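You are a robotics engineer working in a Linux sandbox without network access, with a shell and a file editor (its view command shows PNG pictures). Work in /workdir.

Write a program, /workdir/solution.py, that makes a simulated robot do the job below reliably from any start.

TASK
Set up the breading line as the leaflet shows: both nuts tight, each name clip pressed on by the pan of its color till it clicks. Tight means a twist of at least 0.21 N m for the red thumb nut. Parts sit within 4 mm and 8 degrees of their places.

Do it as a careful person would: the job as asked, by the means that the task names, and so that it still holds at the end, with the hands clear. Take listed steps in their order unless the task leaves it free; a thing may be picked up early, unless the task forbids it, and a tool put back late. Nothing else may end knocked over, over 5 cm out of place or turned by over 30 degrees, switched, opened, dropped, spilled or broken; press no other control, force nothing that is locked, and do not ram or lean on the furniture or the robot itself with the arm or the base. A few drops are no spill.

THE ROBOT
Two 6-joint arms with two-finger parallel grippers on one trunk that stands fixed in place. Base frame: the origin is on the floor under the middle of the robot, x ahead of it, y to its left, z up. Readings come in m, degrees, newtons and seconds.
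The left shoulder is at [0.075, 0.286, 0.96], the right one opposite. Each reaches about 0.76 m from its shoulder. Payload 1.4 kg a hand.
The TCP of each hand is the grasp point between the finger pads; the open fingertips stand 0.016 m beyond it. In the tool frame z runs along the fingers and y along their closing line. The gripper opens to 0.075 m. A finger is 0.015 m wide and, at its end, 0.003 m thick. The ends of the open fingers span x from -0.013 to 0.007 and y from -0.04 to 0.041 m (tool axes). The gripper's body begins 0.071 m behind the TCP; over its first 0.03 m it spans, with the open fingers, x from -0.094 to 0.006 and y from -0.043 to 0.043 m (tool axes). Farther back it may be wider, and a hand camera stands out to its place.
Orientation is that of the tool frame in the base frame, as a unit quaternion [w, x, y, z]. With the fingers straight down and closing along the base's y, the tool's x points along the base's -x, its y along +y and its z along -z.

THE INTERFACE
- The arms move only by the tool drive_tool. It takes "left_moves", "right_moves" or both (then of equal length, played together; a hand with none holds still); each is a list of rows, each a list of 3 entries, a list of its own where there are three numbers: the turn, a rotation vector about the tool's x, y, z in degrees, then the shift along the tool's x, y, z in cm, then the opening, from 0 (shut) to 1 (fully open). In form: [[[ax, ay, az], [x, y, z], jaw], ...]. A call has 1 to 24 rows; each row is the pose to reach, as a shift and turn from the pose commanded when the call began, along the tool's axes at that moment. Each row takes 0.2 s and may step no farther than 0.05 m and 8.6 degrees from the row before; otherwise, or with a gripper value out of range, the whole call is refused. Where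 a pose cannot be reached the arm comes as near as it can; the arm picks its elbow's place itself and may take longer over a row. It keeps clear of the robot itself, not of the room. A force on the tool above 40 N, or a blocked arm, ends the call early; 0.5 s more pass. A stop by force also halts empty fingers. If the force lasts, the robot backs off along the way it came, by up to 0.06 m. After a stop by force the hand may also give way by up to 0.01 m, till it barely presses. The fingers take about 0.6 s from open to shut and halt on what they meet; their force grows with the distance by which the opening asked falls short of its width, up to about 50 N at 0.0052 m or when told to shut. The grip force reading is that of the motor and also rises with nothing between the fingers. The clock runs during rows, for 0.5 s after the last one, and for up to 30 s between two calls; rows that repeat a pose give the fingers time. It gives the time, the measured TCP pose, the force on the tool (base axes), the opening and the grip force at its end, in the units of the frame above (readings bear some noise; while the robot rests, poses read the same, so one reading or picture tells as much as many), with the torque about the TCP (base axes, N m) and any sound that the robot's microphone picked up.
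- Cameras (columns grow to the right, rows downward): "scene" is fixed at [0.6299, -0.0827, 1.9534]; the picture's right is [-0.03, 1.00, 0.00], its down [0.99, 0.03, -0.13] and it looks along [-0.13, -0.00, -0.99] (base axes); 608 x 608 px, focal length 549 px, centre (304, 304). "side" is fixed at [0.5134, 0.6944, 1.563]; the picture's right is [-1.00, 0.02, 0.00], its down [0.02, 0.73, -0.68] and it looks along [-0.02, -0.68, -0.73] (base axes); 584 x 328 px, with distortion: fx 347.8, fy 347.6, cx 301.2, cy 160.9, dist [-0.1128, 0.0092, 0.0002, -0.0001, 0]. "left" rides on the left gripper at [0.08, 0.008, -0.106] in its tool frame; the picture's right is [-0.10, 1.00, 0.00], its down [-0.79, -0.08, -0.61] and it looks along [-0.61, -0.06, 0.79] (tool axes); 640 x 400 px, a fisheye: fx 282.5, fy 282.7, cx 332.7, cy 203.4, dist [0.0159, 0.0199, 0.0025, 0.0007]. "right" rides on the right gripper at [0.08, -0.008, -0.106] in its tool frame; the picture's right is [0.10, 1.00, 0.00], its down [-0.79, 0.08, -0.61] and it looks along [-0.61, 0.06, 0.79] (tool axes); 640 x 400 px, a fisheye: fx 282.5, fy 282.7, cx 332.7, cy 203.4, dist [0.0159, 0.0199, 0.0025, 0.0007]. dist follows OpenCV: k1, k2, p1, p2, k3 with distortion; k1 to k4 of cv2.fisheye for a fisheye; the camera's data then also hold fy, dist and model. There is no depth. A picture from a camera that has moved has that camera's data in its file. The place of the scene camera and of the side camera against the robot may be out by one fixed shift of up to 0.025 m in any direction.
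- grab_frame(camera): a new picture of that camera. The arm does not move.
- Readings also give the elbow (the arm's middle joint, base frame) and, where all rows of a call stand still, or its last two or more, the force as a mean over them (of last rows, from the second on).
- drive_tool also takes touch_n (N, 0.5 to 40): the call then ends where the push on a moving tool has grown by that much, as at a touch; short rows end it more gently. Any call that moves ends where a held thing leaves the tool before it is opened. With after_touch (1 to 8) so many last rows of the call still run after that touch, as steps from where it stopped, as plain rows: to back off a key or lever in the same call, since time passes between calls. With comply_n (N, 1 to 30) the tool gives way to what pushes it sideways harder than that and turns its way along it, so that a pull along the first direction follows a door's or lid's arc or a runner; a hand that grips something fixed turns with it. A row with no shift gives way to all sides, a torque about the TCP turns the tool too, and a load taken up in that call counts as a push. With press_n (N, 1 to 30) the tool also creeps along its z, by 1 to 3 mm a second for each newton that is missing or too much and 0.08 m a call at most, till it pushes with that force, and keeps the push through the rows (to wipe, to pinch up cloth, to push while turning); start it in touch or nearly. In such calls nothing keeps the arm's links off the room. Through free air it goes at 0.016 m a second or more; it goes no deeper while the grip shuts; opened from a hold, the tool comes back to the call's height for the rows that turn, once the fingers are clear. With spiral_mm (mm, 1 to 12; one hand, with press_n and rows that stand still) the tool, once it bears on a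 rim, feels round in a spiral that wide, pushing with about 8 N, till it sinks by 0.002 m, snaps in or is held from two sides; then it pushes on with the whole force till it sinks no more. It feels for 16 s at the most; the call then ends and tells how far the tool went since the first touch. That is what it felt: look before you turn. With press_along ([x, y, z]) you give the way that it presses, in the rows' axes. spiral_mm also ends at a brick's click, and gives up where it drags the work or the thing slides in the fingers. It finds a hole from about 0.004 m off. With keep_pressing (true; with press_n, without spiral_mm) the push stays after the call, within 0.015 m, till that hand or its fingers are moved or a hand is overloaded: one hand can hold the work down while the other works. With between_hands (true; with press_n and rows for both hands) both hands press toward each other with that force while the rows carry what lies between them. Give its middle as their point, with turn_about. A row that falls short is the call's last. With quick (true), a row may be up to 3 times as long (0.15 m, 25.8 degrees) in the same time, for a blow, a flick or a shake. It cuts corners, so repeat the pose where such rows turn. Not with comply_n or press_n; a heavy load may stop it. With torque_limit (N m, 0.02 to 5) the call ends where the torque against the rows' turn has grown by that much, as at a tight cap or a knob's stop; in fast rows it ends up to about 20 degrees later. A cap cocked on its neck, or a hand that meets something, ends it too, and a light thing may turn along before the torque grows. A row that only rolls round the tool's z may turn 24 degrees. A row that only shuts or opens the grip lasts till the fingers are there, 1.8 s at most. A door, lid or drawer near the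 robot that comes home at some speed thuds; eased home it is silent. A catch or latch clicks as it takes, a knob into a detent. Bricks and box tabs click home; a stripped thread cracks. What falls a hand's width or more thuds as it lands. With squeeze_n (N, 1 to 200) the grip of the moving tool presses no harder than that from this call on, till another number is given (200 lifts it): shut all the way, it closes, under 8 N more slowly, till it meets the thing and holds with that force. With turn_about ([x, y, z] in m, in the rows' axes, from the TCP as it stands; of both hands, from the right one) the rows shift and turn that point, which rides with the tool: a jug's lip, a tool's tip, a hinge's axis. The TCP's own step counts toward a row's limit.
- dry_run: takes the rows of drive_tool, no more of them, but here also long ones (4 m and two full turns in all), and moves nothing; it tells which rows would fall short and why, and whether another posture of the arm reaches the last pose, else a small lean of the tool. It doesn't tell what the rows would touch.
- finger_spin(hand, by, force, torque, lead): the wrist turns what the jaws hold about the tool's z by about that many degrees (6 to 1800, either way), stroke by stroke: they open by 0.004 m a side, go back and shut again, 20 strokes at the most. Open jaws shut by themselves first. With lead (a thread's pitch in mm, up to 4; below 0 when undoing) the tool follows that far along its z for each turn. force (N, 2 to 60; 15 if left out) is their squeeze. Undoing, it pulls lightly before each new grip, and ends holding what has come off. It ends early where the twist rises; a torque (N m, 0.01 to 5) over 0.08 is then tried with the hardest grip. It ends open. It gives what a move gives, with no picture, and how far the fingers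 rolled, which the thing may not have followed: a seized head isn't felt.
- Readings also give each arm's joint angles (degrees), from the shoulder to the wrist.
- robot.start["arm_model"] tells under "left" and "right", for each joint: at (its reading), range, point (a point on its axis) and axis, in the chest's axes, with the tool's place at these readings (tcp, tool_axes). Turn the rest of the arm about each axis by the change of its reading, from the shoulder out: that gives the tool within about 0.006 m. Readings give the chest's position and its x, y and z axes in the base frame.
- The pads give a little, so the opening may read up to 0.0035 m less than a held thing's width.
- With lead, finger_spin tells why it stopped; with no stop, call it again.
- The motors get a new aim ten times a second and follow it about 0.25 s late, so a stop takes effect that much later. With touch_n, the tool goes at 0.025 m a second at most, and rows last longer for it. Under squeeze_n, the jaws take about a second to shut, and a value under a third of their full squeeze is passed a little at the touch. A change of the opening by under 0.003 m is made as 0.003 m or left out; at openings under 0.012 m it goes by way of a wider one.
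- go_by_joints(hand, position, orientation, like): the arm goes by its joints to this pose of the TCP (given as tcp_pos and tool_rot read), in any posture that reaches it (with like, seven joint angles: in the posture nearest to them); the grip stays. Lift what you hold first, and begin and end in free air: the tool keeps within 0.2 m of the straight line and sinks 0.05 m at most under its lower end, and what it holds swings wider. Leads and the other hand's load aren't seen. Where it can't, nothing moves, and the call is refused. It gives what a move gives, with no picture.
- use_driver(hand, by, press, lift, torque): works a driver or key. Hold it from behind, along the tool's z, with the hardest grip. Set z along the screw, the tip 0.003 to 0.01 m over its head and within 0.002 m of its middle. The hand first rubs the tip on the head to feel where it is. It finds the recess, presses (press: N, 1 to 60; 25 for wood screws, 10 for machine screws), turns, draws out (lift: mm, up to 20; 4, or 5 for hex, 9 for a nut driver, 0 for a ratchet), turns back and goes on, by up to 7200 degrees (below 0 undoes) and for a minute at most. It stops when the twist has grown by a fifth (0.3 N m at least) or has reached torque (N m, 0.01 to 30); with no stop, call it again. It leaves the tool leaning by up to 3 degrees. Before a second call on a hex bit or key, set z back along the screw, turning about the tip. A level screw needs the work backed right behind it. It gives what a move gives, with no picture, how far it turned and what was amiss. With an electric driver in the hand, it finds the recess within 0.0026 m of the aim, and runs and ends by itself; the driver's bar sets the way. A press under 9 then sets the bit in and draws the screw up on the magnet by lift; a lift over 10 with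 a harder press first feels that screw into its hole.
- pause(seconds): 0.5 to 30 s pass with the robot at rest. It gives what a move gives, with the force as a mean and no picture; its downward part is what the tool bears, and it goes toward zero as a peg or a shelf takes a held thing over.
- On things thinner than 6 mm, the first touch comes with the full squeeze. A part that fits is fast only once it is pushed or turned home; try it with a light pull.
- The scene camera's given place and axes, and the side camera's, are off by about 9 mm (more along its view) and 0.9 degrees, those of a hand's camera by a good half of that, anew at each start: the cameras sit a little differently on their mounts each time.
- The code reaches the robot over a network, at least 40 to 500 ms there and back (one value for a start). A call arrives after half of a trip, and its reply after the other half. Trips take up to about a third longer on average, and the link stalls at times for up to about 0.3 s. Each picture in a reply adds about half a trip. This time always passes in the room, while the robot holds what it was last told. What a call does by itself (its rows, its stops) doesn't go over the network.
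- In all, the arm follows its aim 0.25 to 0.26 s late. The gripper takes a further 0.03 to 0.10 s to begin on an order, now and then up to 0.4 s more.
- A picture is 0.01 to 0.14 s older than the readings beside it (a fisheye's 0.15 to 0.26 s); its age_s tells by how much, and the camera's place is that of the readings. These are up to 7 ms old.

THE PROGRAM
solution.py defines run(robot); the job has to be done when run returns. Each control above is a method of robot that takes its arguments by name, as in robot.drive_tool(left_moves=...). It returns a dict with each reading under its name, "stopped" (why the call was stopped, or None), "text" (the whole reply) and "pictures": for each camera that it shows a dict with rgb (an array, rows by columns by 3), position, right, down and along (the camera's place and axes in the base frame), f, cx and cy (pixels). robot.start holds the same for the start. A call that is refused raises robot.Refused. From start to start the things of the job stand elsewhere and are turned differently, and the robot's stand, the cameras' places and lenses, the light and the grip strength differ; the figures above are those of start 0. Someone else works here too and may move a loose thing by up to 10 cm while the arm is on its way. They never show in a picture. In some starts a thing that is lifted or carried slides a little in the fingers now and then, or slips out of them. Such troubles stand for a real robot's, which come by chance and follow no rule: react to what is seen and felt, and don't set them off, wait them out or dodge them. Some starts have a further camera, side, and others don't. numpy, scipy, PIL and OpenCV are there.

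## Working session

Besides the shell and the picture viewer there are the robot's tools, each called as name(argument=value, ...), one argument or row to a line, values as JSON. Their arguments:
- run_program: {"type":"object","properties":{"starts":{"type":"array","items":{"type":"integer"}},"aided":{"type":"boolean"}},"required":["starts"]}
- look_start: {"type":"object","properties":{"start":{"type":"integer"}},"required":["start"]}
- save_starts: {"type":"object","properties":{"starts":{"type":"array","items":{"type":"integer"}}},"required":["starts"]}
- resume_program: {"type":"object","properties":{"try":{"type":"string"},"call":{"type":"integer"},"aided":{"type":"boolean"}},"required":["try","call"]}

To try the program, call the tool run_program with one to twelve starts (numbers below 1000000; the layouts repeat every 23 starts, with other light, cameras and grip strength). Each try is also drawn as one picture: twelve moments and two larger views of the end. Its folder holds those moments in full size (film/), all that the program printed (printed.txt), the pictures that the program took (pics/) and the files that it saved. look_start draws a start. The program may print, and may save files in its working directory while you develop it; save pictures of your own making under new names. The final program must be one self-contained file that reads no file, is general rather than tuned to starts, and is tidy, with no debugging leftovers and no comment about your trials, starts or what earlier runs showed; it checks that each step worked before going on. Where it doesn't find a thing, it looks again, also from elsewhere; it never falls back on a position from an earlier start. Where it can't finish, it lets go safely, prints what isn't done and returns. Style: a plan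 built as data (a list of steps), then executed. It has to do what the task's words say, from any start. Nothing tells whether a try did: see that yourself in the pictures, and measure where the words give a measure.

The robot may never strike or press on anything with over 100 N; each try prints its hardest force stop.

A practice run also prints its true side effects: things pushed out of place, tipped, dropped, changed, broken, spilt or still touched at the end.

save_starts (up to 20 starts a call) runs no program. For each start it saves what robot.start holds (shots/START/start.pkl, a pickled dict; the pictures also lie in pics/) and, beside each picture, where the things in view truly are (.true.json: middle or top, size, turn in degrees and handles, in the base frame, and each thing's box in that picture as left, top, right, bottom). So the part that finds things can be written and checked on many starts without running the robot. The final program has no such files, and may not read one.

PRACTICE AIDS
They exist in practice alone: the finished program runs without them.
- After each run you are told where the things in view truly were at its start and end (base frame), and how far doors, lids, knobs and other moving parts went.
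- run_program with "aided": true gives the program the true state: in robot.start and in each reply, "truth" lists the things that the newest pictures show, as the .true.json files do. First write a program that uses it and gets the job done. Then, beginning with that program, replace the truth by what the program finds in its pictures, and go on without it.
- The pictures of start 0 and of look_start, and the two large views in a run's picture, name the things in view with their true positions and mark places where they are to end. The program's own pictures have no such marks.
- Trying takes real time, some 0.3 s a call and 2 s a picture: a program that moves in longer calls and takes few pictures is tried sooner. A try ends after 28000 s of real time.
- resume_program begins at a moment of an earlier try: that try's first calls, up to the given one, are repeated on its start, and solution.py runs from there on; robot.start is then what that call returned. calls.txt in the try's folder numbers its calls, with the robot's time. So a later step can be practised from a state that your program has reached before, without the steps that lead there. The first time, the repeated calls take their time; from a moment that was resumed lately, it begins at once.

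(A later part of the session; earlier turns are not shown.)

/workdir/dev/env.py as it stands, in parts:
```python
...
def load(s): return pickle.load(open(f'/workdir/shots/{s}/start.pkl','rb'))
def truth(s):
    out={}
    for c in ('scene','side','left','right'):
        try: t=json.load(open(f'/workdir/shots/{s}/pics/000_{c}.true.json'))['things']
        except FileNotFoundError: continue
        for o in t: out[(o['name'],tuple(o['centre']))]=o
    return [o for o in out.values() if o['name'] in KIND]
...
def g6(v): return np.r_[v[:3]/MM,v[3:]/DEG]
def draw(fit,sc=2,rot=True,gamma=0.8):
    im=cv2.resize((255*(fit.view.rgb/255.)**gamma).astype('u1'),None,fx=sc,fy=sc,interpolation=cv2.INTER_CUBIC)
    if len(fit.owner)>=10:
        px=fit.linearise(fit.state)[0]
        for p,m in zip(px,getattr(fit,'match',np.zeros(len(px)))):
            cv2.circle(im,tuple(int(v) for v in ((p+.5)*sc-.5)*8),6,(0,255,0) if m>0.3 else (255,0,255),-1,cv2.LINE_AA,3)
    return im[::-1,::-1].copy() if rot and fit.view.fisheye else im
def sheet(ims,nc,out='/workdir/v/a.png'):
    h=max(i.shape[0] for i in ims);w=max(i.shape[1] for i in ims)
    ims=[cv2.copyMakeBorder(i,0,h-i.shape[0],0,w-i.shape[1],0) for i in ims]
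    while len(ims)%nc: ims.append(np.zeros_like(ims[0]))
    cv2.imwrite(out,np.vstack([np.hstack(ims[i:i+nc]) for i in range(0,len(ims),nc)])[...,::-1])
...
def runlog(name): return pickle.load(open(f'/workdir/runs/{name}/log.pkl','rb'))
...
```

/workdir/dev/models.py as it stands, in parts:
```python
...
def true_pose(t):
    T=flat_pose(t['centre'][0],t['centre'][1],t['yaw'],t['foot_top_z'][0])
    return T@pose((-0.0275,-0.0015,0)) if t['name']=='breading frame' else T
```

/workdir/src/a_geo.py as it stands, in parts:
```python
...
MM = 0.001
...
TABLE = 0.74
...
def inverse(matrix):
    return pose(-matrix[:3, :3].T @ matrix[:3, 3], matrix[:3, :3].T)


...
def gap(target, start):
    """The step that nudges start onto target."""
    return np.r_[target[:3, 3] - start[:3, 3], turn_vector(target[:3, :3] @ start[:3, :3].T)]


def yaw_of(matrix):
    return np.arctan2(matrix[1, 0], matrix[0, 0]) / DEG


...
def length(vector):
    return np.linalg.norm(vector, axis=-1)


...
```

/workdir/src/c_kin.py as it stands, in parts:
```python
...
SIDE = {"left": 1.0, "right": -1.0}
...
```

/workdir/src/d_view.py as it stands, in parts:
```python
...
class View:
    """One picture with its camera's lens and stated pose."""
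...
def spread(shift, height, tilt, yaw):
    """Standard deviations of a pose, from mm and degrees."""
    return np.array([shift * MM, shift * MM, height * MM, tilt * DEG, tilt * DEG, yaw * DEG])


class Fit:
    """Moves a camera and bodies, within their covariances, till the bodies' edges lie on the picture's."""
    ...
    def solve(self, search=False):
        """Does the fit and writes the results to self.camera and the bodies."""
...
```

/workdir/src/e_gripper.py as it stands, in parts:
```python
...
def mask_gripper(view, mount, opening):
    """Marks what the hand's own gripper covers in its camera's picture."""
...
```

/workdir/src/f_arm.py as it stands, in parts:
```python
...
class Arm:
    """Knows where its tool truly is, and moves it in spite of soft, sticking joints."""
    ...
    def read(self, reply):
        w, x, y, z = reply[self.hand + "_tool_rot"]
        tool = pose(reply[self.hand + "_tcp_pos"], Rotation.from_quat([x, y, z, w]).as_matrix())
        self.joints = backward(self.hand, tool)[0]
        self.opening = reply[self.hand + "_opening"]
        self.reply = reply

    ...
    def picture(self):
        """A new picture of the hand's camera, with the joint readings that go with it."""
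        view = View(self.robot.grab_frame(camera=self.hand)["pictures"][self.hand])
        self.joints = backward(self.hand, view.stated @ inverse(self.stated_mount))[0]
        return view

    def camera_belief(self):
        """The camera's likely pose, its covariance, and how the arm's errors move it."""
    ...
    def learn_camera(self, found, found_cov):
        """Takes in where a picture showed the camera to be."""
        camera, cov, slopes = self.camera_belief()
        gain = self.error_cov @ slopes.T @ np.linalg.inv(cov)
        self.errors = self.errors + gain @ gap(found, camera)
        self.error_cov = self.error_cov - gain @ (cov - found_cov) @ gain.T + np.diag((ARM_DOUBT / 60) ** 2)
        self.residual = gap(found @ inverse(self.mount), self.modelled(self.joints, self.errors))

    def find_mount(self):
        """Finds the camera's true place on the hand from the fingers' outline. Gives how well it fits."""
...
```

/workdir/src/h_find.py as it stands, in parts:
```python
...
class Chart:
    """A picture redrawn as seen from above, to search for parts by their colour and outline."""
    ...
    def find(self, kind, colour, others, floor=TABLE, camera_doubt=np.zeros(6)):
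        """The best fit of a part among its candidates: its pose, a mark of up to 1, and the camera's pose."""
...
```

```bash
cd /workdir && cat src/h_find.py dev/env.py dev/wrap.py dev/e3.py
```

```text
# ---------------------------------------------------------------- finding parts anywhere on the table

CELL = 0.003
GROUND = np.stack(np.meshgrid(np.arange(0.17, 0.95, CELL), np.arange(-0.8, 0.8, CELL), indexing="ij"), -1)


def outside(kind, points):
    """How far points, given in a part's own x and y, lie outside its outline."""
    if kind.period == 0:
        return length(points) - kind.outline[0, 1]
    return np.maximum(kind.outline[:, 0] - points, points - kind.outline[:, 1]).max(-1)


def likeness(tints, colour):
    """From 0 to 1, how well tints agree with a colour."""
    brightness, chroma, wanted = tints[..., 0], tints[..., 1:], np.array(colour[1:])
    if length(wanted) < 0.1:
        return np.clip(brightness / (0.6 * colour[0]) - 0.3, 0, 1) * np.exp(-(length(chroma - wanted) / 0.16) ** 2)
    along = chroma @ unit(wanted)
    across = length(chroma - along[..., None] * unit(wanted))
    return np.clip(1.6 * along / length(wanted) - 0.2, 0, 1) * np.exp(-(across / (0.3 * along.clip(0.2))) ** 2)


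class Chart:
    """A picture redrawn as seen from above, to search for parts by their colour and outline."""

    def __init__(self, view, camera):
        self.view, self.camera = view, camera
        colours, shown = self.layer(TABLE)
        middle = shown & (np.abs(GROUND[..., 0] - 0.58) < 0.2) & (np.abs(GROUND[..., 1]) < 0.6)
        self.table = np.median(colours[middle], 0)

    def layer(self, height):
        return self.view.from_above(self.camera, np.dstack([GROUND, np.full(GROUND.shape[:2], height)]))

    def tints(self, height):
        colours, shown = self.layer(height)
        red, green, blue = np.moveaxis(np.log((colours.clip(0) + 4) / (self.table + 4)), -1, 0)
        return np.dstack([(red + green + blue) / 3, red - green, green - blue]) * shown[..., None]

    def covered(self, kind, at, height):
        """Which cells of the layer at this height a part covers in the picture."""
        eye, points = self.camera[:3, 3], apply(at, kind.shape.points)
        spots = eye[:2] + (points[:, :2] - eye[:2]) * ((eye[2] - height) / (eye[2] - points[:, 2:]))
        cells = ((spots - GROUND[0, 0]) / CELL).round().astype(np.int32)[:, ::-1]
        return cv2.fillConvexPoly(np.zeros(GROUND.shape[:2], np.uint8), cv2.convexHull(cells), 1) > 0

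    def candidates(self, kind, colour, floor, others, count=4):
        """Likely poses of a part that stands at this height, the best first, each with its score."""
        height = floor + kind.face_height
        tints = self.tints(height)
        free = ~np.any([self.covered(*other, height) for other in others] + [tints[..., 0] == 0], 0)
        inner = (likeness(tints, colour) * free).astype(np.float32)
        strange = (1 - np.exp(-(length(tints * (0.3, 1, 1)) / 0.15) ** 2)) * free
        outer = np.maximum(inner, 0.5 * strange).astype(np.float32)
        bands = [(inner, -1, 0, 1), (outer, 0.003, 0.014, -1)]
        if kind is CUP:
            glint = (tints[..., 0] * free).astype(np.float32)
            bands = [(glint, -0.004, 0.001, 2), (glint, -0.012, -0.005, -1), (glint, 0.003, 0.008, -1),
                     (strange.astype(np.float32), -1, 0.02, -1)]
        half = int(length(np.abs(kind.outline).max(1)) / CELL) + 8
        cells = np.stack(np.mgrid[-half:half + 1, -half:half + 1], -1) * CELL
        yaws = np.arange(0, max(kind.period, 1), 6 if half > 45 else 12)
        scores = np.zeros((len(yaws), *inner.shape), np.float32)
        for score, yaw in zip(scores, yaws):
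            beyond = outside(kind, cells @ rot_z(yaw)[:2, :2])
            for image, low, high, weight in bands:
                band = ((beyond > low) & (beyond <= high)).astype(np.float32)
                score += cv2.filter2D(image, -1, band * (weight / band.sum()), borderType=cv2.BORDER_CONSTANT)
        best, found = scores.max(0), []
        for _ in range(count):
            cell = np.unravel_index(best.argmax(), best.shape)
            found.append((flat_pose(*GROUND[cell], yaws[scores[:, cell[0], cell[1]].argmax()], floor), best[cell]))
            best[length(GROUND - GROUND[cell]) < 0.03] = -9
        return found

    def find(self, kind, colour, others, floor=TABLE, camera_doubt=np.zeros(6)):
        """The best fit of a part among its candidates: its pose, a mark of up to 1, and the camera's pose."""
        results, found = [], self.candidates(kind, colour, floor, others)
        for at, score in found:
            if score < found[0][1] - 0.3:
                break
            middle = pose((*kind.outline.mean(1), 0))
            for flip in range(0, kind.period or 1, 180):
                start = at @ middle @ pose(rotation=rot_z(flip)) @ inverse(middle)
                body = Body("part", kind.shape, start, spread(5, 0.3, 0.2, 5 * (kind.period > 0)))
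                fit = Fit(self.view, self.camera, np.diag(camera_doubt ** 2), [body]).solve(search=True)
                results.append((body.pose, 0.7 * body.agreement + 0.3 * score, fit.camera))
        return max(results, key=lambda result: result[1])


import pickle,json,glob,sys,time,os
for _f in [f[9:] for f in sorted(glob.glob('/workdir/src/*.py'))]+['dev/models.py']: exec(compile(open('/workdir/'+_f).read(),_f,'exec'))
np.set_printoptions(suppress=True,precision=2,linewidth=220)
def load(s): return pickle.load(open(f'/workdir/shots/{s}/start.pkl','rb'))
def truth(s):
    out={}
    for c in ('scene','side','left','right'):
        try: t=json.load(open(f'/workdir/shots/{s}/pics/000_{c}.true.json'))['things']
        except FileNotFoundError: continue
        for o in t: out[(o['name'],tuple(o['centre']))]=o
    return [o for o in out.values() if o['name'] in KIND]
def toolpose(d,h):
    q=d[h+'_tool_rot']; return pose(d[h+'_tcp_pos'],Rotation.from_quat([q[1],q[2],q[3],q[0]]).as_matrix())
def g6(v): return np.r_[v[:3]/MM,v[3:]/DEG]
def draw(fit,sc=2,rot=True,gamma=0.8):
    im=cv2.resize((255*(fit.view.rgb/255.)**gamma).astype('u1'),None,fx=sc,fy=sc,interpolation=cv2.INTER_CUBIC)
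    if len(fit.owner)>=10:
        px=fit.linearise(fit.state)[0]
        for p,m in zip(px,getattr(fit,'match',np.zeros(len(px)))):
            cv2.circle(im,tuple(int(v) for v in ((p+.5)*sc-.5)*8),6,(0,255,0) if m>0.3 else (255,0,255),-1,cv2.LINE_AA,3)
    return im[::-1,::-1].copy() if rot and fit.view.fisheye else im
def sheet(ims,nc,out='/workdir/v/a.png'):
    h=max(i.shape[0] for i in ims);w=max(i.shape[1] for i in ims)
    ims=[cv2.copyMakeBorder(i,0,h-i.shape[0],0,w-i.shape[1],0) for i in ims]
    while len(ims)%nc: ims.append(np.zeros_like(ims[0]))
    cv2.imwrite(out,np.vstack([np.hstack(ims[i:i+nc]) for i in range(0,len(ims),nc)])[...,::-1])
def rough_mask(view,tool,opening):
    cam=inverse(view.stated)@tool
    g=opening/2/MM
    hulls=[[(x,s*(g+y),z) for x,y,z in[(8,-2,20),(-14,-2,20),(8,5,20),(-14,5,20),(10,-3,-70),(-90,-3,-70),(10,32,-60),(-90,32,-60)]] for s in(-1,1)]
    hulls+=[[(x,y,z) for x in(-100,10) for y in(-62,62) for z in(-66,-160)]]
    for h in hulls:
        h=np.array(h)*MM; t=np.linspace(0,1,7)[:,None,None,None]
        P=(h[:,None]*t+h[None]*(1-t)).reshape(-1,3)
        cv2.fillConvexPoly(view.usable,cv2.convexHull(view.project(apply(cam,P)).astype('i4')),0)
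def ray(view,px):
    p=(np.asarray(px,float)-view.centre)/view.focal; r=length(p); a=r.copy() if np.ndim(r) else r
    if view.fisheye:
        for _ in range(20): a=r/np.polyval([*view.dist[3::-1],1],a**2)
        return np.r_[p/r*np.sin(a),np.cos(a)]
    return unit(np.r_[p,1])
def runlog(name): return pickle.load(open(f'/workdir/runs/{name}/log.pkl','rb'))
SH={k:build(k) for k in PAR}
def scene_fit(s,view):
    bodies=[Body(o['name'],SH[KIND[o['name']]],true_pose(o),spread(.5,.2,.1,.3)) for o in truth(s%23)]
    return Fit(view,view.stated,np.diag(spread(14,16,.6,.6)**2),bodies).solve(search=True)
def scenes():
    for s in range(40): yield s,View(load(s)['pictures']['scene'])
    for f in sorted(glob.glob('/workdir/runs/01[23]_*')):
        st,log=runlog(os.path.basename(f)); yield int(f.split('start')[1]),View([d for n,k,d in log if n=='grab_frame' and k['camera']=='scene'][0]['pictures']['scene'])


import pickle as _pk, time as _t
class Rec:
    def __init__(s,robot): s.r=robot; s.start=robot.start; s.Refused=robot.Refused; s.log=[]
    def __getattr__(s,n):
        f=getattr(s.r,n)
        def g(**k):
            d=f(**k); s.log.append((n,k,d)); return d
        return g
    def note(s,*a): s.log.append(('note',a,None))
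    def save(s): _pk.dump((s.start,s.log),open('log.pkl','wb'))
np.set_printoptions(suppress=True,precision=2,linewidth=200)
def g6(v): return np.r_[v[:3]/MM,v[3:]/DEG]
def ori(yaw=0,pitch=0): return rot_z(yaw)@rot_y(-pitch)@FINGERS_DOWN
def run(robot):
    robot=Rec(robot)
    arms=[Arm(robot,h) for h in SIDE]
    for a in arms:
        s=SIDE[a.hand]; a.resync()
        a.swing(a.joints_for(pose((0.45,0.32*s,1.12),ori(-5*s,72)))[0])
        robot.note('mount',a.hand); a.mount,ag=a.find_mount(); print(round(ag,2),end=' ')
        a.swing(np.array([-75,0,85,80,90,0.]))
    robot.grab_frame(camera='scene')
    for a in arms:
        s=SIDE[a.hand]
        for p,y,t in(((0.38,0.3,1.0),0,0),((0.42,0.1,0.97),-80,10),((0.43,0.3,0.93),60,5),((0.55,0.15,0.93),-15,35)):
            T=pose(np.multiply(p,(1,s,1)),ori(y*s,t)); a.swing(a.joints_for(T)[0]); e=g6(gap(a.tool,T))
            robot.note('over',a.hand); a.picture()
            if robot.start['time_s']==0 and t==35:
                a.settle(T)
        a.swing(np.array([-75,0,85,80,90,0.]))
    robot.save()
```

View /workdir/v/leaflet.png

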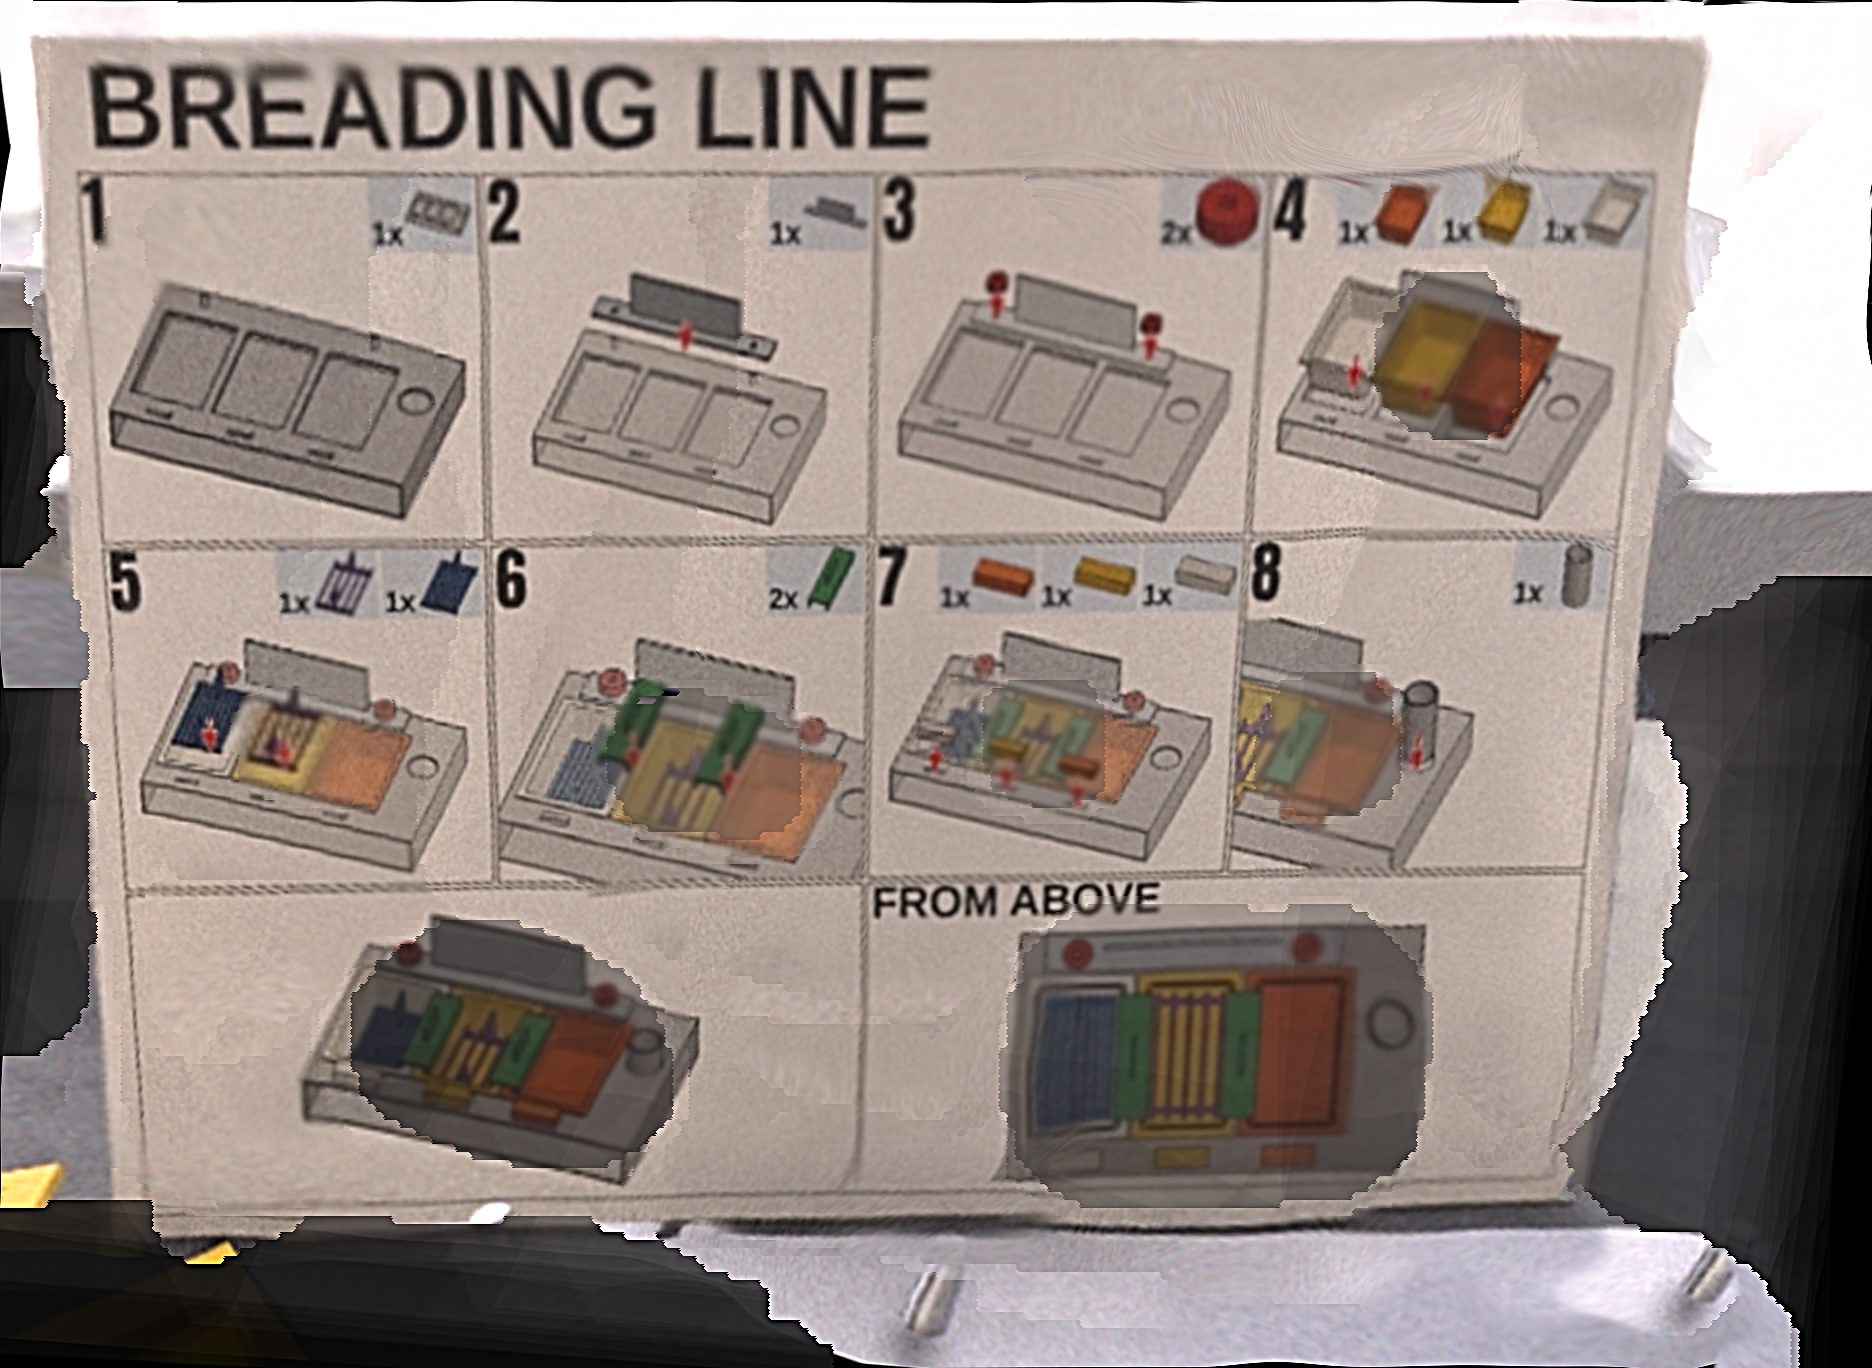

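View /workdir/start0/pics/000_scene.png

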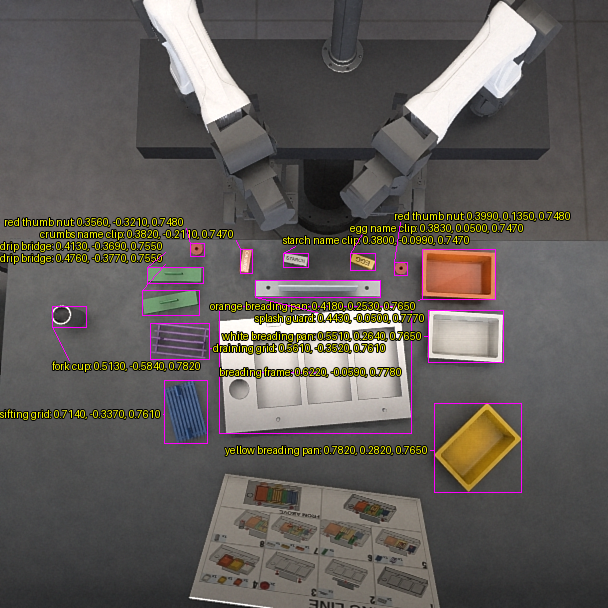

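```bash
cd /workdir && cat dev/models.py dev/t_find.py; python -c "
import json
t=json.load(open('shots/0/pics/000_scene.true.json'))
for o in t['things']: print(o)
print({k:v for k,v in t.items() if k!='things'})"; cat runs/013_start47/printed.txt; tail -5 runs/013_start47/calls.txt
```

```text
PAR=dict(
 frame=dict(x0=-165,x1=220,y0=-115,y1=120,deck=56,dt=3,ft=3,wt=3,wx=45.5,wy=73,pitch=105,sx=110,sy=98,sr=3,st=76,ry=-98,rl=15,rw=4,rh=6,hx=190,hy=30,hr=21),
 pan=dict(ox=50.5,oy=78,top=50,rt=2,ix=42.5,iy=70,bx=38.5,by=65),
 guard=dict(l=140,w=17.5,t=5,wl=85,wt=2,top=75,hx=110,hr=4.5,wy=0),
 nut=dict(r=14,h=16,hr=4),
 clip=dict(l=26,w=10,h=14),
 bridge=dict(w=16.5,l=60,top=13.5,t=3,leg=2.5,lx=16.5,fl=20,ft=2,h=30),
 cup=dict(r=19.5,ri=17.5,h=85),
 drain=dict(w=33.3,l=60,bw=1.7,z0=9,z1=12,cy=52,cw=2,cx=33,c0=4,ty0=36,ty1=57.5,tw=2,h=42),
 sift=dict(w=33.3,l=60,bw=2.5,z0=9,z1=12,cy=52,cw=2,cx=33,c0=4,ty0=36,ty1=57.5,tw=2,h=42),
)
class NS:
    def __init__(s,d): s.__dict__.update(d)
def build(kind,par=None):
    p=NS(par or PAR[kind])
    if kind=='frame':
        z=(p.deck-p.dt,p.deck)
        xs=[p.x0]+[c+s*p.wx for c in(-p.pitch,0,p.pitch) for s in(-1,1)]+[p.x1]
        b=[(p.x0,p.x1,p.y0,-p.wy,*z),(p.x0,p.x1,p.wy,p.y1,*z)]+[(xs[i],xs[i+1],-p.wy-1,p.wy+1,*z) for i in range(0,8,2)]
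        b+=[(p.x0,p.x1,p.y0,p.y1,0,p.ft),(p.x0,p.x0+p.wt,p.y0,p.y1,1,p.deck-1),(p.x1-p.wt,p.x1,p.y0,p.y1,1,p.deck-1)]
        b+=[(c-p.rl,c+p.rl,p.ry-p.rw,p.ry+p.rw,p.deck-1,p.deck+p.rh) for c in(-p.pitch,0,p.pitch)]
        return Shape(b,[(s*p.sx,p.sy,p.sr,p.deck,p.st) for s in(-1,1)],[ring(p.hx,p.hy,p.deck,p.hr)],spacing=4)
    if kind=='pan':
        o=[[(-p.ox,-p.oy,z),(p.ox,-p.oy,z),(p.ox,p.oy,z),(-p.ox,p.oy,z),(-p.ox,-p.oy,z)] for z in(p.top,p.top-p.rt)]
        z=(p.top-p.rt,p.top)
        bl=[(-p.ox,-p.ix,-p.oy,p.oy,*z),(p.ix,p.ox,-p.oy,p.oy,*z),(-p.ox,p.ox,-p.oy,-p.iy,*z),(-p.ox,p.ox,p.iy,p.oy,*z),(-p.bx,p.bx,-p.by,p.by,0,p.top-3)]
        return Shape([],[],o+rounded(p.ix,p.iy,p.top,8)+rounded(p.bx,p.by,0,8),bl,spacing=3)
    if kind=='guard':
        return Shape([(-p.l,p.l,-p.w,p.w,0,p.t),(-p.wl,p.wl,p.wy-p.wt,p.wy+p.wt,1,p.top)],[],[ring(s*p.hx,0,p.t,p.hr,12) for s in(-1,1)],spacing=3)
    if kind=='nut': return Shape([],[(0,0,p.r,0,p.h)],[ring(0,0,p.h,p.hr,12)])
    if kind=='clip': return Shape([(-p.l,p.l,-p.w,p.w,0,p.h)])
    if kind=='cup': return Shape([],[(0,0,p.r,0,p.h)],[ring(0,0,p.h,p.ri)],spacing=3)
    if kind=='bridge':
        return Shape([(-p.w,p.w,-p.l,p.l,p.top-p.t,p.top),(-p.lx,p.leg-p.lx,-p.l,p.l,0,p.top-1),(p.lx-p.leg,p.lx,-p.l,p.l,0,p.top-1),(-p.ft,p.ft,-p.fl,p.fl,p.top-1,p.h)])
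    if kind in('drain','sift'):
        n=5 if kind=="drain" else 9
        b=[(x-p.bw,x+p.bw,-p.l,p.l,p.z0,p.z1) for x in np.linspace(p.bw-p.w,p.w-p.bw,n)]
        for s in(-1,1):
            b+=[(-p.cx,p.cx,s*p.cy-p.cw,s*p.cy+p.cw,p.c0,p.z0),(-p.tw,p.tw,*sorted((s*p.ty0,s*p.ty1)),p.z0,p.h)]
        return Shape(b,spacing=3)
KIND={'breading frame':'frame','white breading pan':'pan','yellow breading pan':'pan','orange breading pan':'pan','sifting grid':'sift','draining grid':'drain','drip bridge':'bridge','fork cup':'cup','splash guard':'guard','starch name clip':'clip','egg name clip':'clip','crumbs name clip':'clip','red thumb nut':'nut'}
def true_pose(t):
    T=flat_pose(t['centre'][0],t['centre'][1],t['yaw'],t['foot_top_z'][0])
    return T@pose((-0.0275,-0.0015,0)) if t['name']=='breading frame' else T
exec(open('/workdir/dev/env.py').read())
TN={'frame':'breading frame','white pan':'white breading pan','yellow pan':'yellow breading pan','orange pan':'orange breading pan','guard':'splash guard','bridge':'drip bridge','nut':'red thumb nut','egg clip':'egg name clip','crumbs clip':'crumbs name clip','starch clip':'starch name clip','cup':'fork cup'}
cams=pickle.load(open('cams.pkl','rb'))
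sel=[int(a) for a in sys.argv[1:]]
for s,v in scenes():
    if s not in sel: continue
    t0=time.time(); ch=Chart(v,cams[s]); others=[]; out=[]
    for name,kind,col in PARTS:
        at,mark,_=ch.find(kind,col,others); 
        sec=ch.candidates(kind,col,TABLE,others,3)
        others.append((kind,at))
        n=name.rstrip(' 12'); o=min([o for o in truth(s%23) if o['name']==TN.get(n,n)],key=lambda o:length(true_pose(o)[:2,3]-at[:2,3]))
        e=length(true_pose(o)[:2,3]-at[:2,3])/MM; dy=wrap(yaw_of(at)-o['yaw'],kind.period) if kind.period else 0
        out.append(f"{name[:3]} {mark:.2f}({sec[0][1]:.1f}/{sec[1][1]:.1f})"+(f" !!{e:.0f},{dy:.0f}" if e>5 or abs(dy)>5 else ''))
    print(s,'%.0fs'%(time.time()-t0),' '.join(out),flush=True)
{'name': 'breading frame', 'centre': [0.622, -0.059, 0.778], 'size': [0.385, 0.233, 0.076], 'yaw': -85.0, 'tilt': 0, 'foot_top_z': [0.74, 0.816], 'box': [219, 306, 411, 433]}
{'name': 'white breading pan', 'centre': [0.551, 0.264, 0.765], 'size': [0.101, 0.156, 0.05], 'yaw': -4.0, 'tilt': 0, 'foot_top_z': [0.74, 0.79], 'box': [428, 310, 503, 362]}
{'name': 'yellow breading pan', 'centre': [0.782, 0.282, 0.765], 'size': [0.101, 0.156, 0.05], 'yaw': -137.0, 'tilt': 0, 'foot_top_z': [0.74, 0.79], 'box': [434, 403, 521, 492]}
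{'name': 'orange breading pan', 'centre': [0.418, 0.253, 0.765], 'size': [0.101, 0.156, 0.05], 'yaw': -3.0, 'tilt': 0, 'foot_top_z': [0.74, 0.79], 'box': [422, 249, 495, 299]}
{'name': 'sifting grid', 'centre': [0.714, -0.337, 0.761], 'size': [0.067, 0.12, 0.042], 'yaw': -74.0, 'tilt': 0, 'foot_top_z': [0.74, 0.782], 'box': [164, 380, 207, 443]}
{'name': 'draining grid', 'centre': [0.561, -0.352, 0.761], 'size': [0.067, 0.12, 0.042], 'yaw': -6.0, 'tilt': 0, 'foot_top_z': [0.74, 0.782], 'box': [150, 323, 209, 359]}
{'name': 'drip bridge', 'centre': [0.476, -0.377, 0.755], 'size': [0.033, 0.12, 0.03], 'yaw': -169.0, 'tilt': 0, 'foot_top_z': [0.74, 0.77], 'box': [142, 290, 199, 315]}
{'name': 'drip bridge', 'centre': [0.413, -0.369, 0.755], 'size': [0.033, 0.12, 0.03], 'yaw': 0.0, 'tilt': 0, 'foot_top_z': [0.74, 0.77], 'box': [147, 267, 203, 283]}
{'name': 'fork cup', 'centre': [0.513, -0.584, 0.782], 'size': [0.039, 0.039, 0.085], 'yaw': -74.0, 'tilt': 0, 'foot_top_z': [0.74, 0.825], 'box': [52, 306, 86, 327]}
{'name': 'splash guard', 'centre': [0.443, -0.05, 0.777], 'size': [0.28, 0.035, 0.075], 'yaw': -90.0, 'tilt': 0, 'foot_top_z': [0.74, 0.815], 'box': [255, 280, 380, 297]}
{'name': 'starch name clip', 'centre': [0.38, -0.099, 0.747], 'size': [0.052, 0.02, 0.014], 'yaw': 79.0, 'tilt': 0, 'foot_top_z': [0.74, 0.754], 'box': [283, 253, 308, 267]}
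{'name': 'egg name clip', 'centre': [0.383, 0.05, 0.747], 'size': [0.052, 0.02, 0.014], 'yaw': -111.0, 'tilt': 0, 'foot_top_z': [0.74, 0.754], 'box': [350, 253, 375, 270]}
{'name': 'crumbs name clip', 'centre': [0.382, -0.211, 0.747], 'size': [0.052, 0.02, 0.014], 'yaw': -8.0, 'tilt': 0, 'foot_top_z': [0.74, 0.754], 'box': [240, 249, 252, 273]}
{'name': 'red thumb nut', 'centre': [0.399, 0.135, 0.748], 'size': [0.028, 0.028, 0.016], 'yaw': 85.0, 'tilt': 0, 'foot_top_z': [0.74, 0.756], 'box': [394, 262, 407, 275]}
{'name': 'red thumb nut', 'centre': [0.356, -0.321, 0.748], 'size': [0.028, 0.028, 0.016], 'yaw': 155.0, 'tilt': 0, 'foot_top_z': [0.74, 0.756], 'box': [190, 243, 204, 256]}
{'time_s': 0.0}
0.95 0.87 30 84.7 s drive_tool
31 85.0 s grab_frame
32 86.9 s drive_tool
33 92.5 s drive_tool
34 94.5 s drive_tool
```

```bash
cd /workdir && cat > src/i_world.py <<'EOF'
# ---------------------------------------------------------------- what is where

SURVEYED = spread(3, 0.3, 0.2, 2)
RESTING = spread(0.25, 0.05, 0.03, 0.12)


class Part(Body):
    def __init__(self, name, kind, colour):
        super().__init__(name, kind.shape, None, SURVEYED)
        self.kind, self.colour = kind, colour
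        self.holder = self.in_hand = None

    def doubt(self, deviations):
        self.cov = np.diag(deviations ** 2)


class World:
    """The parts' poses, kept up to date from the scene camera and the hands' cameras."""

    def __init__(self, robot):
        self.robot = robot
        self.parts = {name: Part(name, kind, colour) for name, kind, colour in PARTS}
        self.frame = self.parts["frame"]
        self.scene_camera = None

    def scene_view(self):
        return View(self.robot.grab_frame(camera="scene")["pictures"]["scene"])

    def survey(self):
        """Finds all parts in the scene camera's picture, and by their sizes that camera's height."""
        view = self.scene_view()
        camera, others = view.stated, []
        for part in self.parts.values():
            camera_doubt = spread(0, 20, 0, 0) * (part is self.frame)
            part.pose, part.mark, camera = Chart(view, camera).find(part.kind, part.colour, others, TABLE, camera_doubt)
            part.doubt(spread(8, 0.2, 0.1, 2))
            others.append((part.kind, part.pose))
        fit = Fit(view, camera, np.diag(spread(0, 6, 0.4, 0) ** 2), list(self.parts.values())).solve()
        self.scene_camera = fit.camera
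        for part in self.parts.values():
            part.doubt(SURVEYED)
        self.frame.doubt(RESTING)

    def look(self, arm, search=False):
        """Updates the arm's true pose and the parts' from a picture of the hand's camera."""
        view = arm.picture()
        mask_gripper(view, arm.mount, arm.opening)
        camera, cov, _ = arm.camera_belief()
        bodies = [part for part in self.parts.values() if part.holder in (None, arm)]
        for part in bodies:
            part.cov = part.cov + np.diag(RESTING ** 2)
            if part.holder:
                part.pose = camera @ inverse(arm.mount) @ part.in_hand
        fit = Fit(view, camera, cov, bodies).solve(search)
        arm.learn_camera(fit.camera, fit.cov[:6, :6])
        for part in bodies:
            if part.holder:
                part.in_hand = inverse(arm.tool) @ part.pose
        return fit
EOF
cat >> dev/env.py <<'EOF'
TN={'frame':'breading frame','white pan':'white breading pan','yellow pan':'yellow breading pan','orange pan':'orange breading pan','guard':'splash guard','bridge':'drip bridge','nut':'red thumb nut','egg clip':'egg name clip','crumbs clip':'crumbs name clip','starch clip':'starch name clip','cup':'fork cup'}
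def tname(n): n=n.rstrip(' 12'); return TN.get(n,n)
def true_of(part,things,to_true=np.eye(4)):
    return min([o for o in things if o['name']==tname(part.name)],key=lambda o:length(true_pose(o)[:2,3]-(to_true@part.pose)[:2,3]))
class Fake:
    def __init__(s,start): s.start=start; s.next=None
    def grab_frame(s,camera): return s.next
EOF
cat > dev/t_look.py <<'EOF'
exec(open('/workdir/dev/env.py').read())
for f in sorted(glob.glob('/workdir/runs/01[23]_*')):
    s=int(f.split('start')[1])
    if len(sys.argv)>1 and str(s) not in sys.argv[1:]: continue
    st,log=runlog(os.path.basename(f)); R=Fake(st); W=World(R); arms={h:Arm(R,h) for h in SIDE}; ims=[]
    for i,(n,k,d) in enumerate(log):
        if n=='note': tag=k
        elif n in('drive_tool','go_by_joints'):
            for a in arms.values(): a.read(d)
        elif n=='grab_frame':
            R.next=d; t0=time.time()
            if k['camera']=='scene':
                W.survey(); th=truth(s%23); tf=true_pose(true_of(W.frame,th))@inverse(W.frame.pose)
                print(s,'survey %.0fs'%(time.time()-t0),g6(gap(true_pose(true_of(W.frame,th)),W.frame.pose)),'err',[int(length(gap(true_pose(true_of(p,th,tf)),tf@p.pose)[:2])/MM) for p in W.parts.values()],'minmark %.2f'%min(p.mark for p in W.parts.values()))
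            elif tag[0]=='mount': a=arms[tag[1]]; a.mount,_=a.find_mount()
            else:
                a=arms[tag[1]]; fit=W.look(a,True)
                print('  ',a.hand[0],'%.1fs'%(time.time()-t0),g6(gap(fit.camera,fit.starts[0])).round(1),'agree %.2f'%(sum(b.matched for b in fit.bodies)/max(1,sum(b.seen for b in fit.bodies))),'seen %d'%sum(b.seen for b in fit.bodies))
                ims.append(draw(fit,1))
    tf=true_pose(true_of(W.frame,th))@inverse(W.frame.pose)
    print('   err',[int(length(gap(true_pose(true_of(p,th,tf)),tf@p.pose)[:2])/MM) for p in W.parts.values()],flush=True)
    sheet(ims,3,f'v/look{s}.png')
EOF
export OMP_NUM_THREADS=1 OPENBLAS_NUM_THREADS=1; (python dev/t_look.py 46 47 > /tmp/a.txt 2>&1 &  python dev/t_look.py 48 52 > /tmp/b.txt 2>&1; wait); cat /tmp/a.txt /tmp/b.txt
```

```text
46 survey 11s [ 1.42  7.04  0.01 -0.11 -0.02  0.11] err [0, 2, 0, 1, 1, 1, 1, 0, 1, 0, 0, 0, 0, 1, 0] minmark 0.69
   l 1.4s [-0.2 -6.8  4.6  3.   0.8 -2.3] agree 0.66 seen 1170
   l 0.9s [-0.8 -0.5  1.   1.1 -0.5  0.3] agree 0.67 seen 977
   l 0.4s [-1.4 -5.   0.2 -0.4  0.3 -0.4] agree 0.76 seen 649
   l 1.0s [-2.5  2.1 -0.4  0.5  0.2  0.4] agree 0.66 seen 1219
   r 1.6s [-8.6 -5.3 -3.3  1.7 -4.6 -1. ] agree 0.70 seen 1637
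   r 0.8s [-1.6  0.1 -1.3 -0.5 -0.  -0.1] agree 0.75 seen 991
   r 0.9s [-2.8  1.9  1.5  0.4 -0.   0.3] agree 0.68 seen 1261
   r 0.8s [-2.3 -1.7 -1.6 -0.2  0.2 -0.1] agree 0.72 seen 1228
   err [0, 2, 1, 1, 2, 1, 0, 1, 0, 0, 1, 1, 0, 1, 2]
47 survey 11s [-14.22 -22.71   0.03  -0.18   0.1   -0.26] err [0, 1, 4, 1, 2, 3, 5, 4, 5, 1, 2, 1, 1, 1, 5] minmark 0.70
   l 1.4s [10.1 22.1  1.2 -0.9 -1.4  1.8] agree 0.75 seen 1135
   l 0.9s [-6.2 -0.9 -1.1  1.   0.2  0.2] agree 0.79 seen 960
   l 0.3s [-0.4 -2.   1.9 -0.7 -0.1 -0.3] agree 0.89 seen 392
   l 1.0s [-2.5  2.9 -0.1  0.3  0.3 -0.1] agree 0.74 seen 1124
   r 1.4s [ 8.8 24.7 -1.7 -0.9 -2.2  0.6] agree 0.65 seen 1541
   r 0.6s [ 4.7 -2.6  1.8 -1.2 -0.7 -0.2] agree 0.76 seen 797
   r 0.7s [-0.6  2.   1.5  0.7  0.1  0.4] agree 0.63 seen 1155
   r 0.7s [-0.8 -2.2 -1.3 -0.5  0.1 -0.3] agree 0.62 seen 1080
   err [0, 2, 3, 2, 1, 6, 5, 2, 3, 1, 1, 0, 0, 0, 3]
48 survey 11s [ 0.5  15.27 -0.02  0.09 -0.11 -0.13] err [0, 4, 3, 4, 2, 0, 1, 1, 2, 1, 2, 1, 1, 1, 2] minmark 0.64
   l 1.4s [ -0.6 -20.    4.7   1.    1.3   1. ] agree 0.62 seen 1155
   l 1.0s [ 3.6  0.4  1.   1.3 -0.  -0. ] agree 0.62 seen 1138
   l 0.5s [-1.8 -2.4  1.3 -0.4  0.2 -0.4] agree 0.71 seen 817
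   l 1.1s [-3.   2.8 -0.4  0.3  0.3  0.1] agree 0.62 seen 1396
   r 1.6s [-2.8 -9.3 -1.7 -2.1 -3.3 -1.8] agree 0.64 seen 1485
   r 0.9s [-9.5 -1.   0.6 -0.5  0.6 -0.2] agree 0.74 seen 1026
   r 0.8s [-1.3  1.9 -0.4 -0.   0.1  0.4] agree 0.71 seen 1175
   r 1.1s [-2.8 -1.6 -1.6 -0.5  0.2 -0.3] agree 0.73 seen 1432
   err [0, 4, 5, 4, 1, 1, 1, 0, 2, 0, 3, 3, 1, 2, 1]
52 survey 11s [ 4.14  0.09  0.02  0.16 -0.23 -0.93] err [0, 0, 1, 1, 4, 3, 5, 6, 4, 2, 3, 2, 2, 3, 4] minmark 0.53
   l 1.7s [-16.4   5.   -1.6   0.5  -2.6  -3.7] agree 0.64 seen 1161
   l 0.9s [ 4.  -0.8  0.9  1.3 -0.5  0.3] agree 0.69 seen 981
   l 0.4s [-0.9 -4.   1.7 -0.7 -0.1 -0.4] agree 0.78 seen 588
   l 1.3s [-2.8  1.9 -0.4  0.4  0.2  0.2] agree 0.59 seen 1277
   r 1.2s [-6.9 -8.4  1.3  0.2 -1.9  4.1] agree 0.73 seen 1236
   r 0.7s [-0.8  0.9 -0.5 -0.5 -0.1 -0.1] agree 0.78 seen 960
   r 0.6s [-2.   1.9  0.2  0.3  0.3  0.3] agree 0.70 seen 918
   r 0.9s [-1.8 -2.7 -1.6 -0.3  0.2 -0.1] agree 0.73 seen 1346
   err [0, 1, 1, 2, 5, 6, 7, 6, 5, 3, 4, 3, 3, 4, 3]
```

View /workdir/v/look52.png

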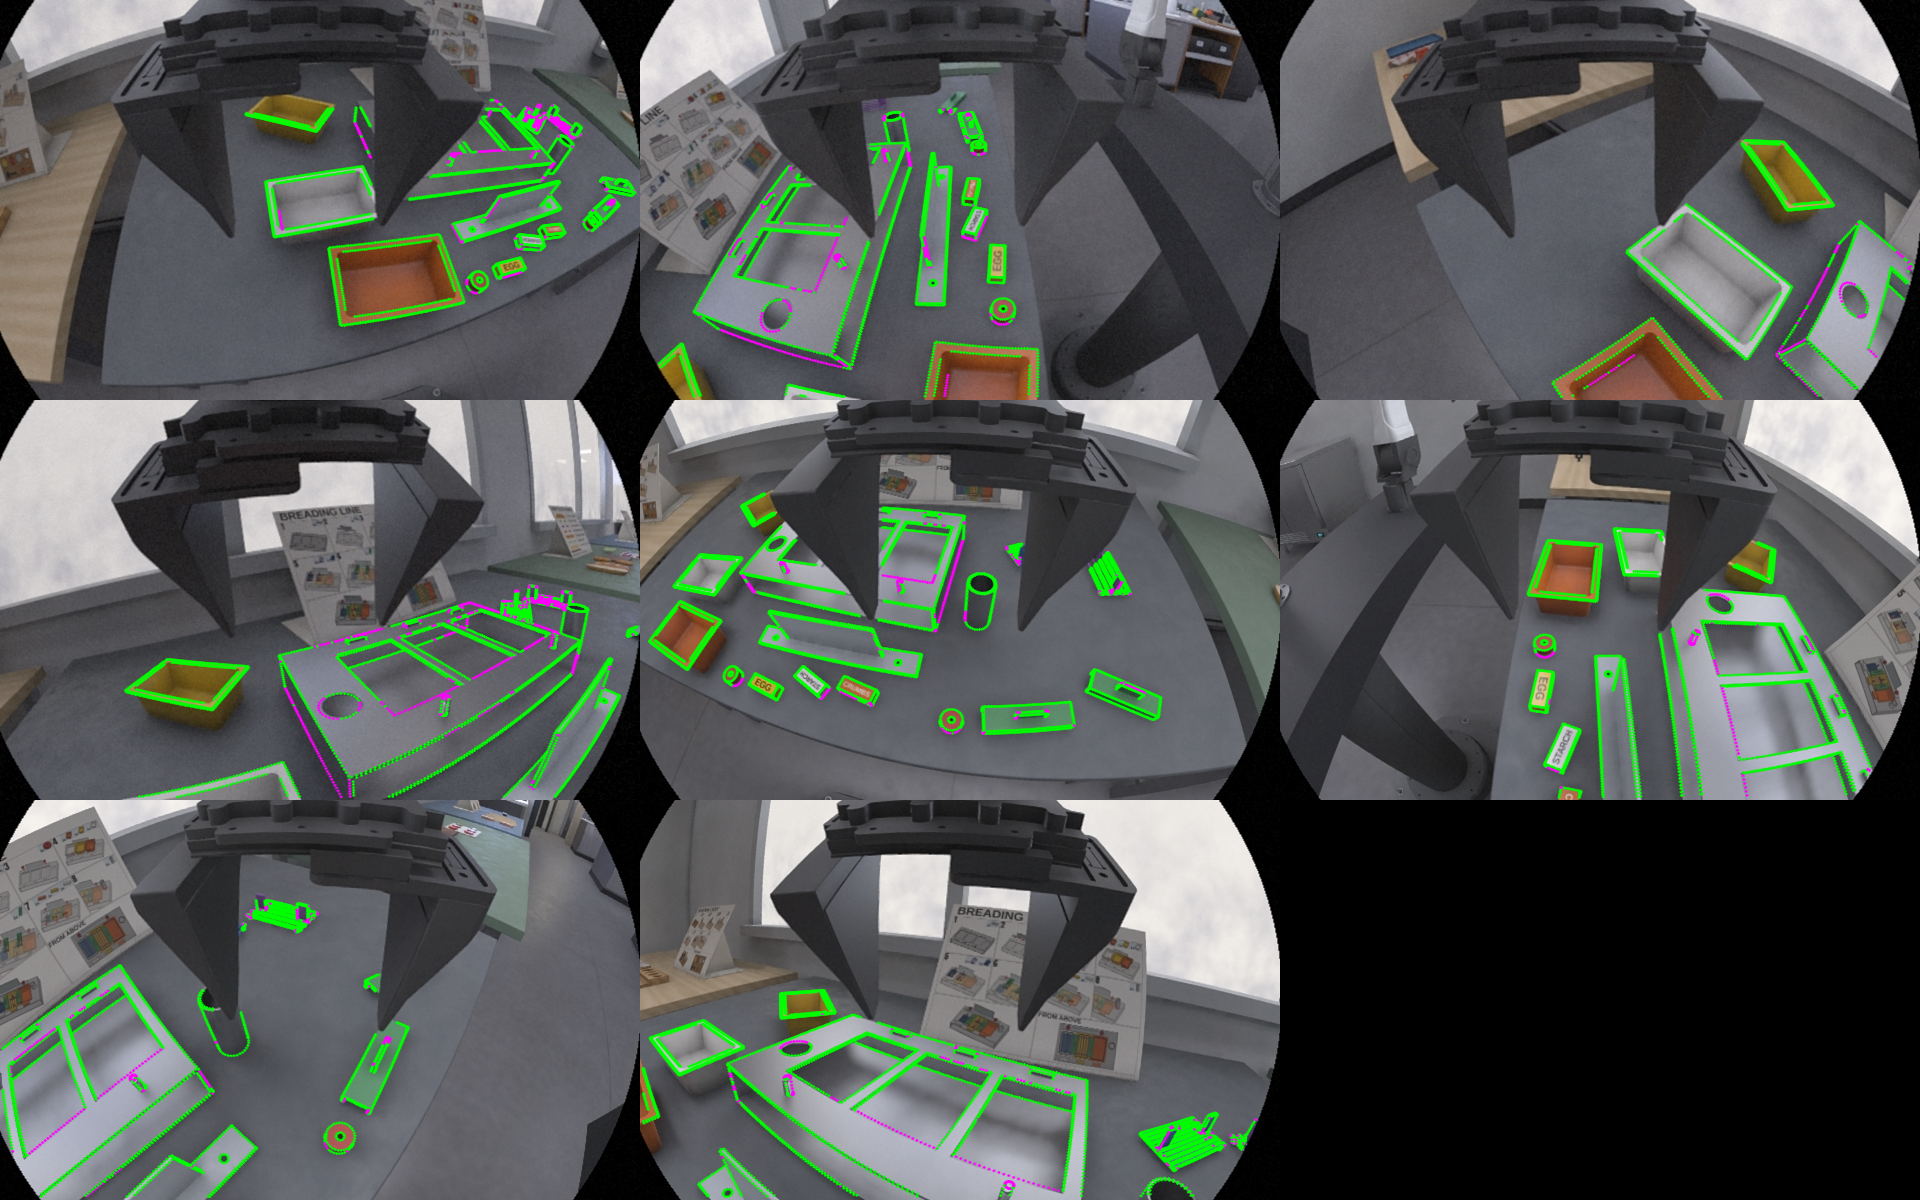

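```bash
cd /workdir && cat dev/layouts.py && python dev/layouts.py; ls -t v | head -3; python - <<'EOF'
exec(open('/workdir/dev/env.py').read())
for s in range(23):
    th=truth(s); F=true_pose([o for o in th if o['name']=='breading frame'][0]); g=[o for o in th if o['name']=='splash guard']
    print(s,F[:2,3].round(3),round(yaw_of(F)),[ (o['centre'][:2],o['yaw']) for o in g],len(th))
EOF
```

```text
exec(open('/workdir/dev/env.py').read())
COL={'breading frame':(170,170,170),'white breading pan':(255,255,255),'yellow breading pan':(255,220,0),'orange breading pan':(255,120,0),'sifting grid':(60,110,255),'draining grid':(180,80,220),'drip bridge':(0,200,0),'fork cup':(0,255,255),'splash guard':(120,200,200),'starch name clip':(255,255,255),'egg name clip':(255,220,0),'crumbs name clip':(255,120,0),'red thumb nut':(255,0,0)}
SH={k:build(k) for k in PAR}
ims=[]
sc=300
def px(p): p=np.atleast_2d(p); return np.c_[(0.75-p[:,1])*sc,(1.05-p[:,0])*sc].astype('i4')
for s in range(23):
    im=np.zeros((int(0.9*sc),int(1.5*sc),3),'u1')
    for y in(.3,-.3):
        for r in(.5,.7): cv2.circle(im,tuple(px([.06,y])[0].tolist()),int(r*sc),(70,70,70),1)
    for o in truth(s):
        P=apply(true_pose(o),SH[KIND[o['name']]].points)
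        for u in px(P): cv2.circle(im,tuple(u.tolist()),0,COL[o['name']],-1)
    for c in('scene',):
        for o in json.load(open(f'shots/{s}/pics/000_{c}.true.json'))['things']:
            if o['name'] not in KIND: print(s,o['name'],o['centre'],o['size'],o.get('yaw'))
    cv2.putText(im,str(s),(5,20),0,.6,(255,255,255)); im[-1]=90; im[:,-1]=90
    ims.append(im)
sheet(ims,4)
a.png
look52.png
look47.png
0 [ 0.62 -0.03] -85 [([0.443, -0.05], -90.0)] 15
1 [ 0.6  -0.18] -91 [([0.443, -0.149], -92.0)] 15
2 [0.66 0.04] -87 [([0.494, 0.053], 92.0)] 15
3 [ 0.65 -0.08] -93 [([0.452, -0.066], -90.0)] 15
4 [0.59 0.08] -90 [([0.444, 0.05], -90.0)] 15
5 [0.65 0.09] -94 [([0.476, 0.05], -93.0)] 15
6 [ 0.66 -0.1 ] 86 [([0.466, -0.103], -90.0)] 15
7 [0.6  0.02] -90 [([0.452, 0.012], -91.0)] 15
8 [ 0.65 -0.  ] -79 [([0.459, -0.028], -93.0)] 15
9 [0.69 0.04] -92 [([0.501, 0.046], -90.0)] 15
10 [ 0.64 -0.13] 81 [([0.453, -0.116], -87.0)] 15
11 [0.68 0.03] -77 [([0.457, 0.016], -88.0)] 15
12 [ 0.64 -0.1 ] -86 [([0.459, -0.082], -97.0)] 15
13 [0.65 0.11] -98 [([0.446, 0.084], -91.0)] 15
14 [0.66 0.09] -89 [([0.479, 0.032], -84.0)] 15
15 [0.72 0.06] -88 [([0.443, 0.0], -90.0)] 15
16 [0.64 0.04] -84 [([0.458, -0.056], -97.0)] 15
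17 [0.62 0.19] -94 [([0.383, 0.195], -86.0)] 15
18 [0.62 0.17] -95 [([0.429, 0.216], 90.0)] 15
19 [0.58 0.09] 100 [([0.33, 0.179], -90.0)] 15
20 [0.69 0.07] -88 [([0.512, 0.105], -87.0)] 15
21 [0.57 0.2 ] -91 [([0.363, 0.183], -91.0)] 15
22 [0.69 0.04] -104 [([0.488, 0.044], -91.0)] 15
```

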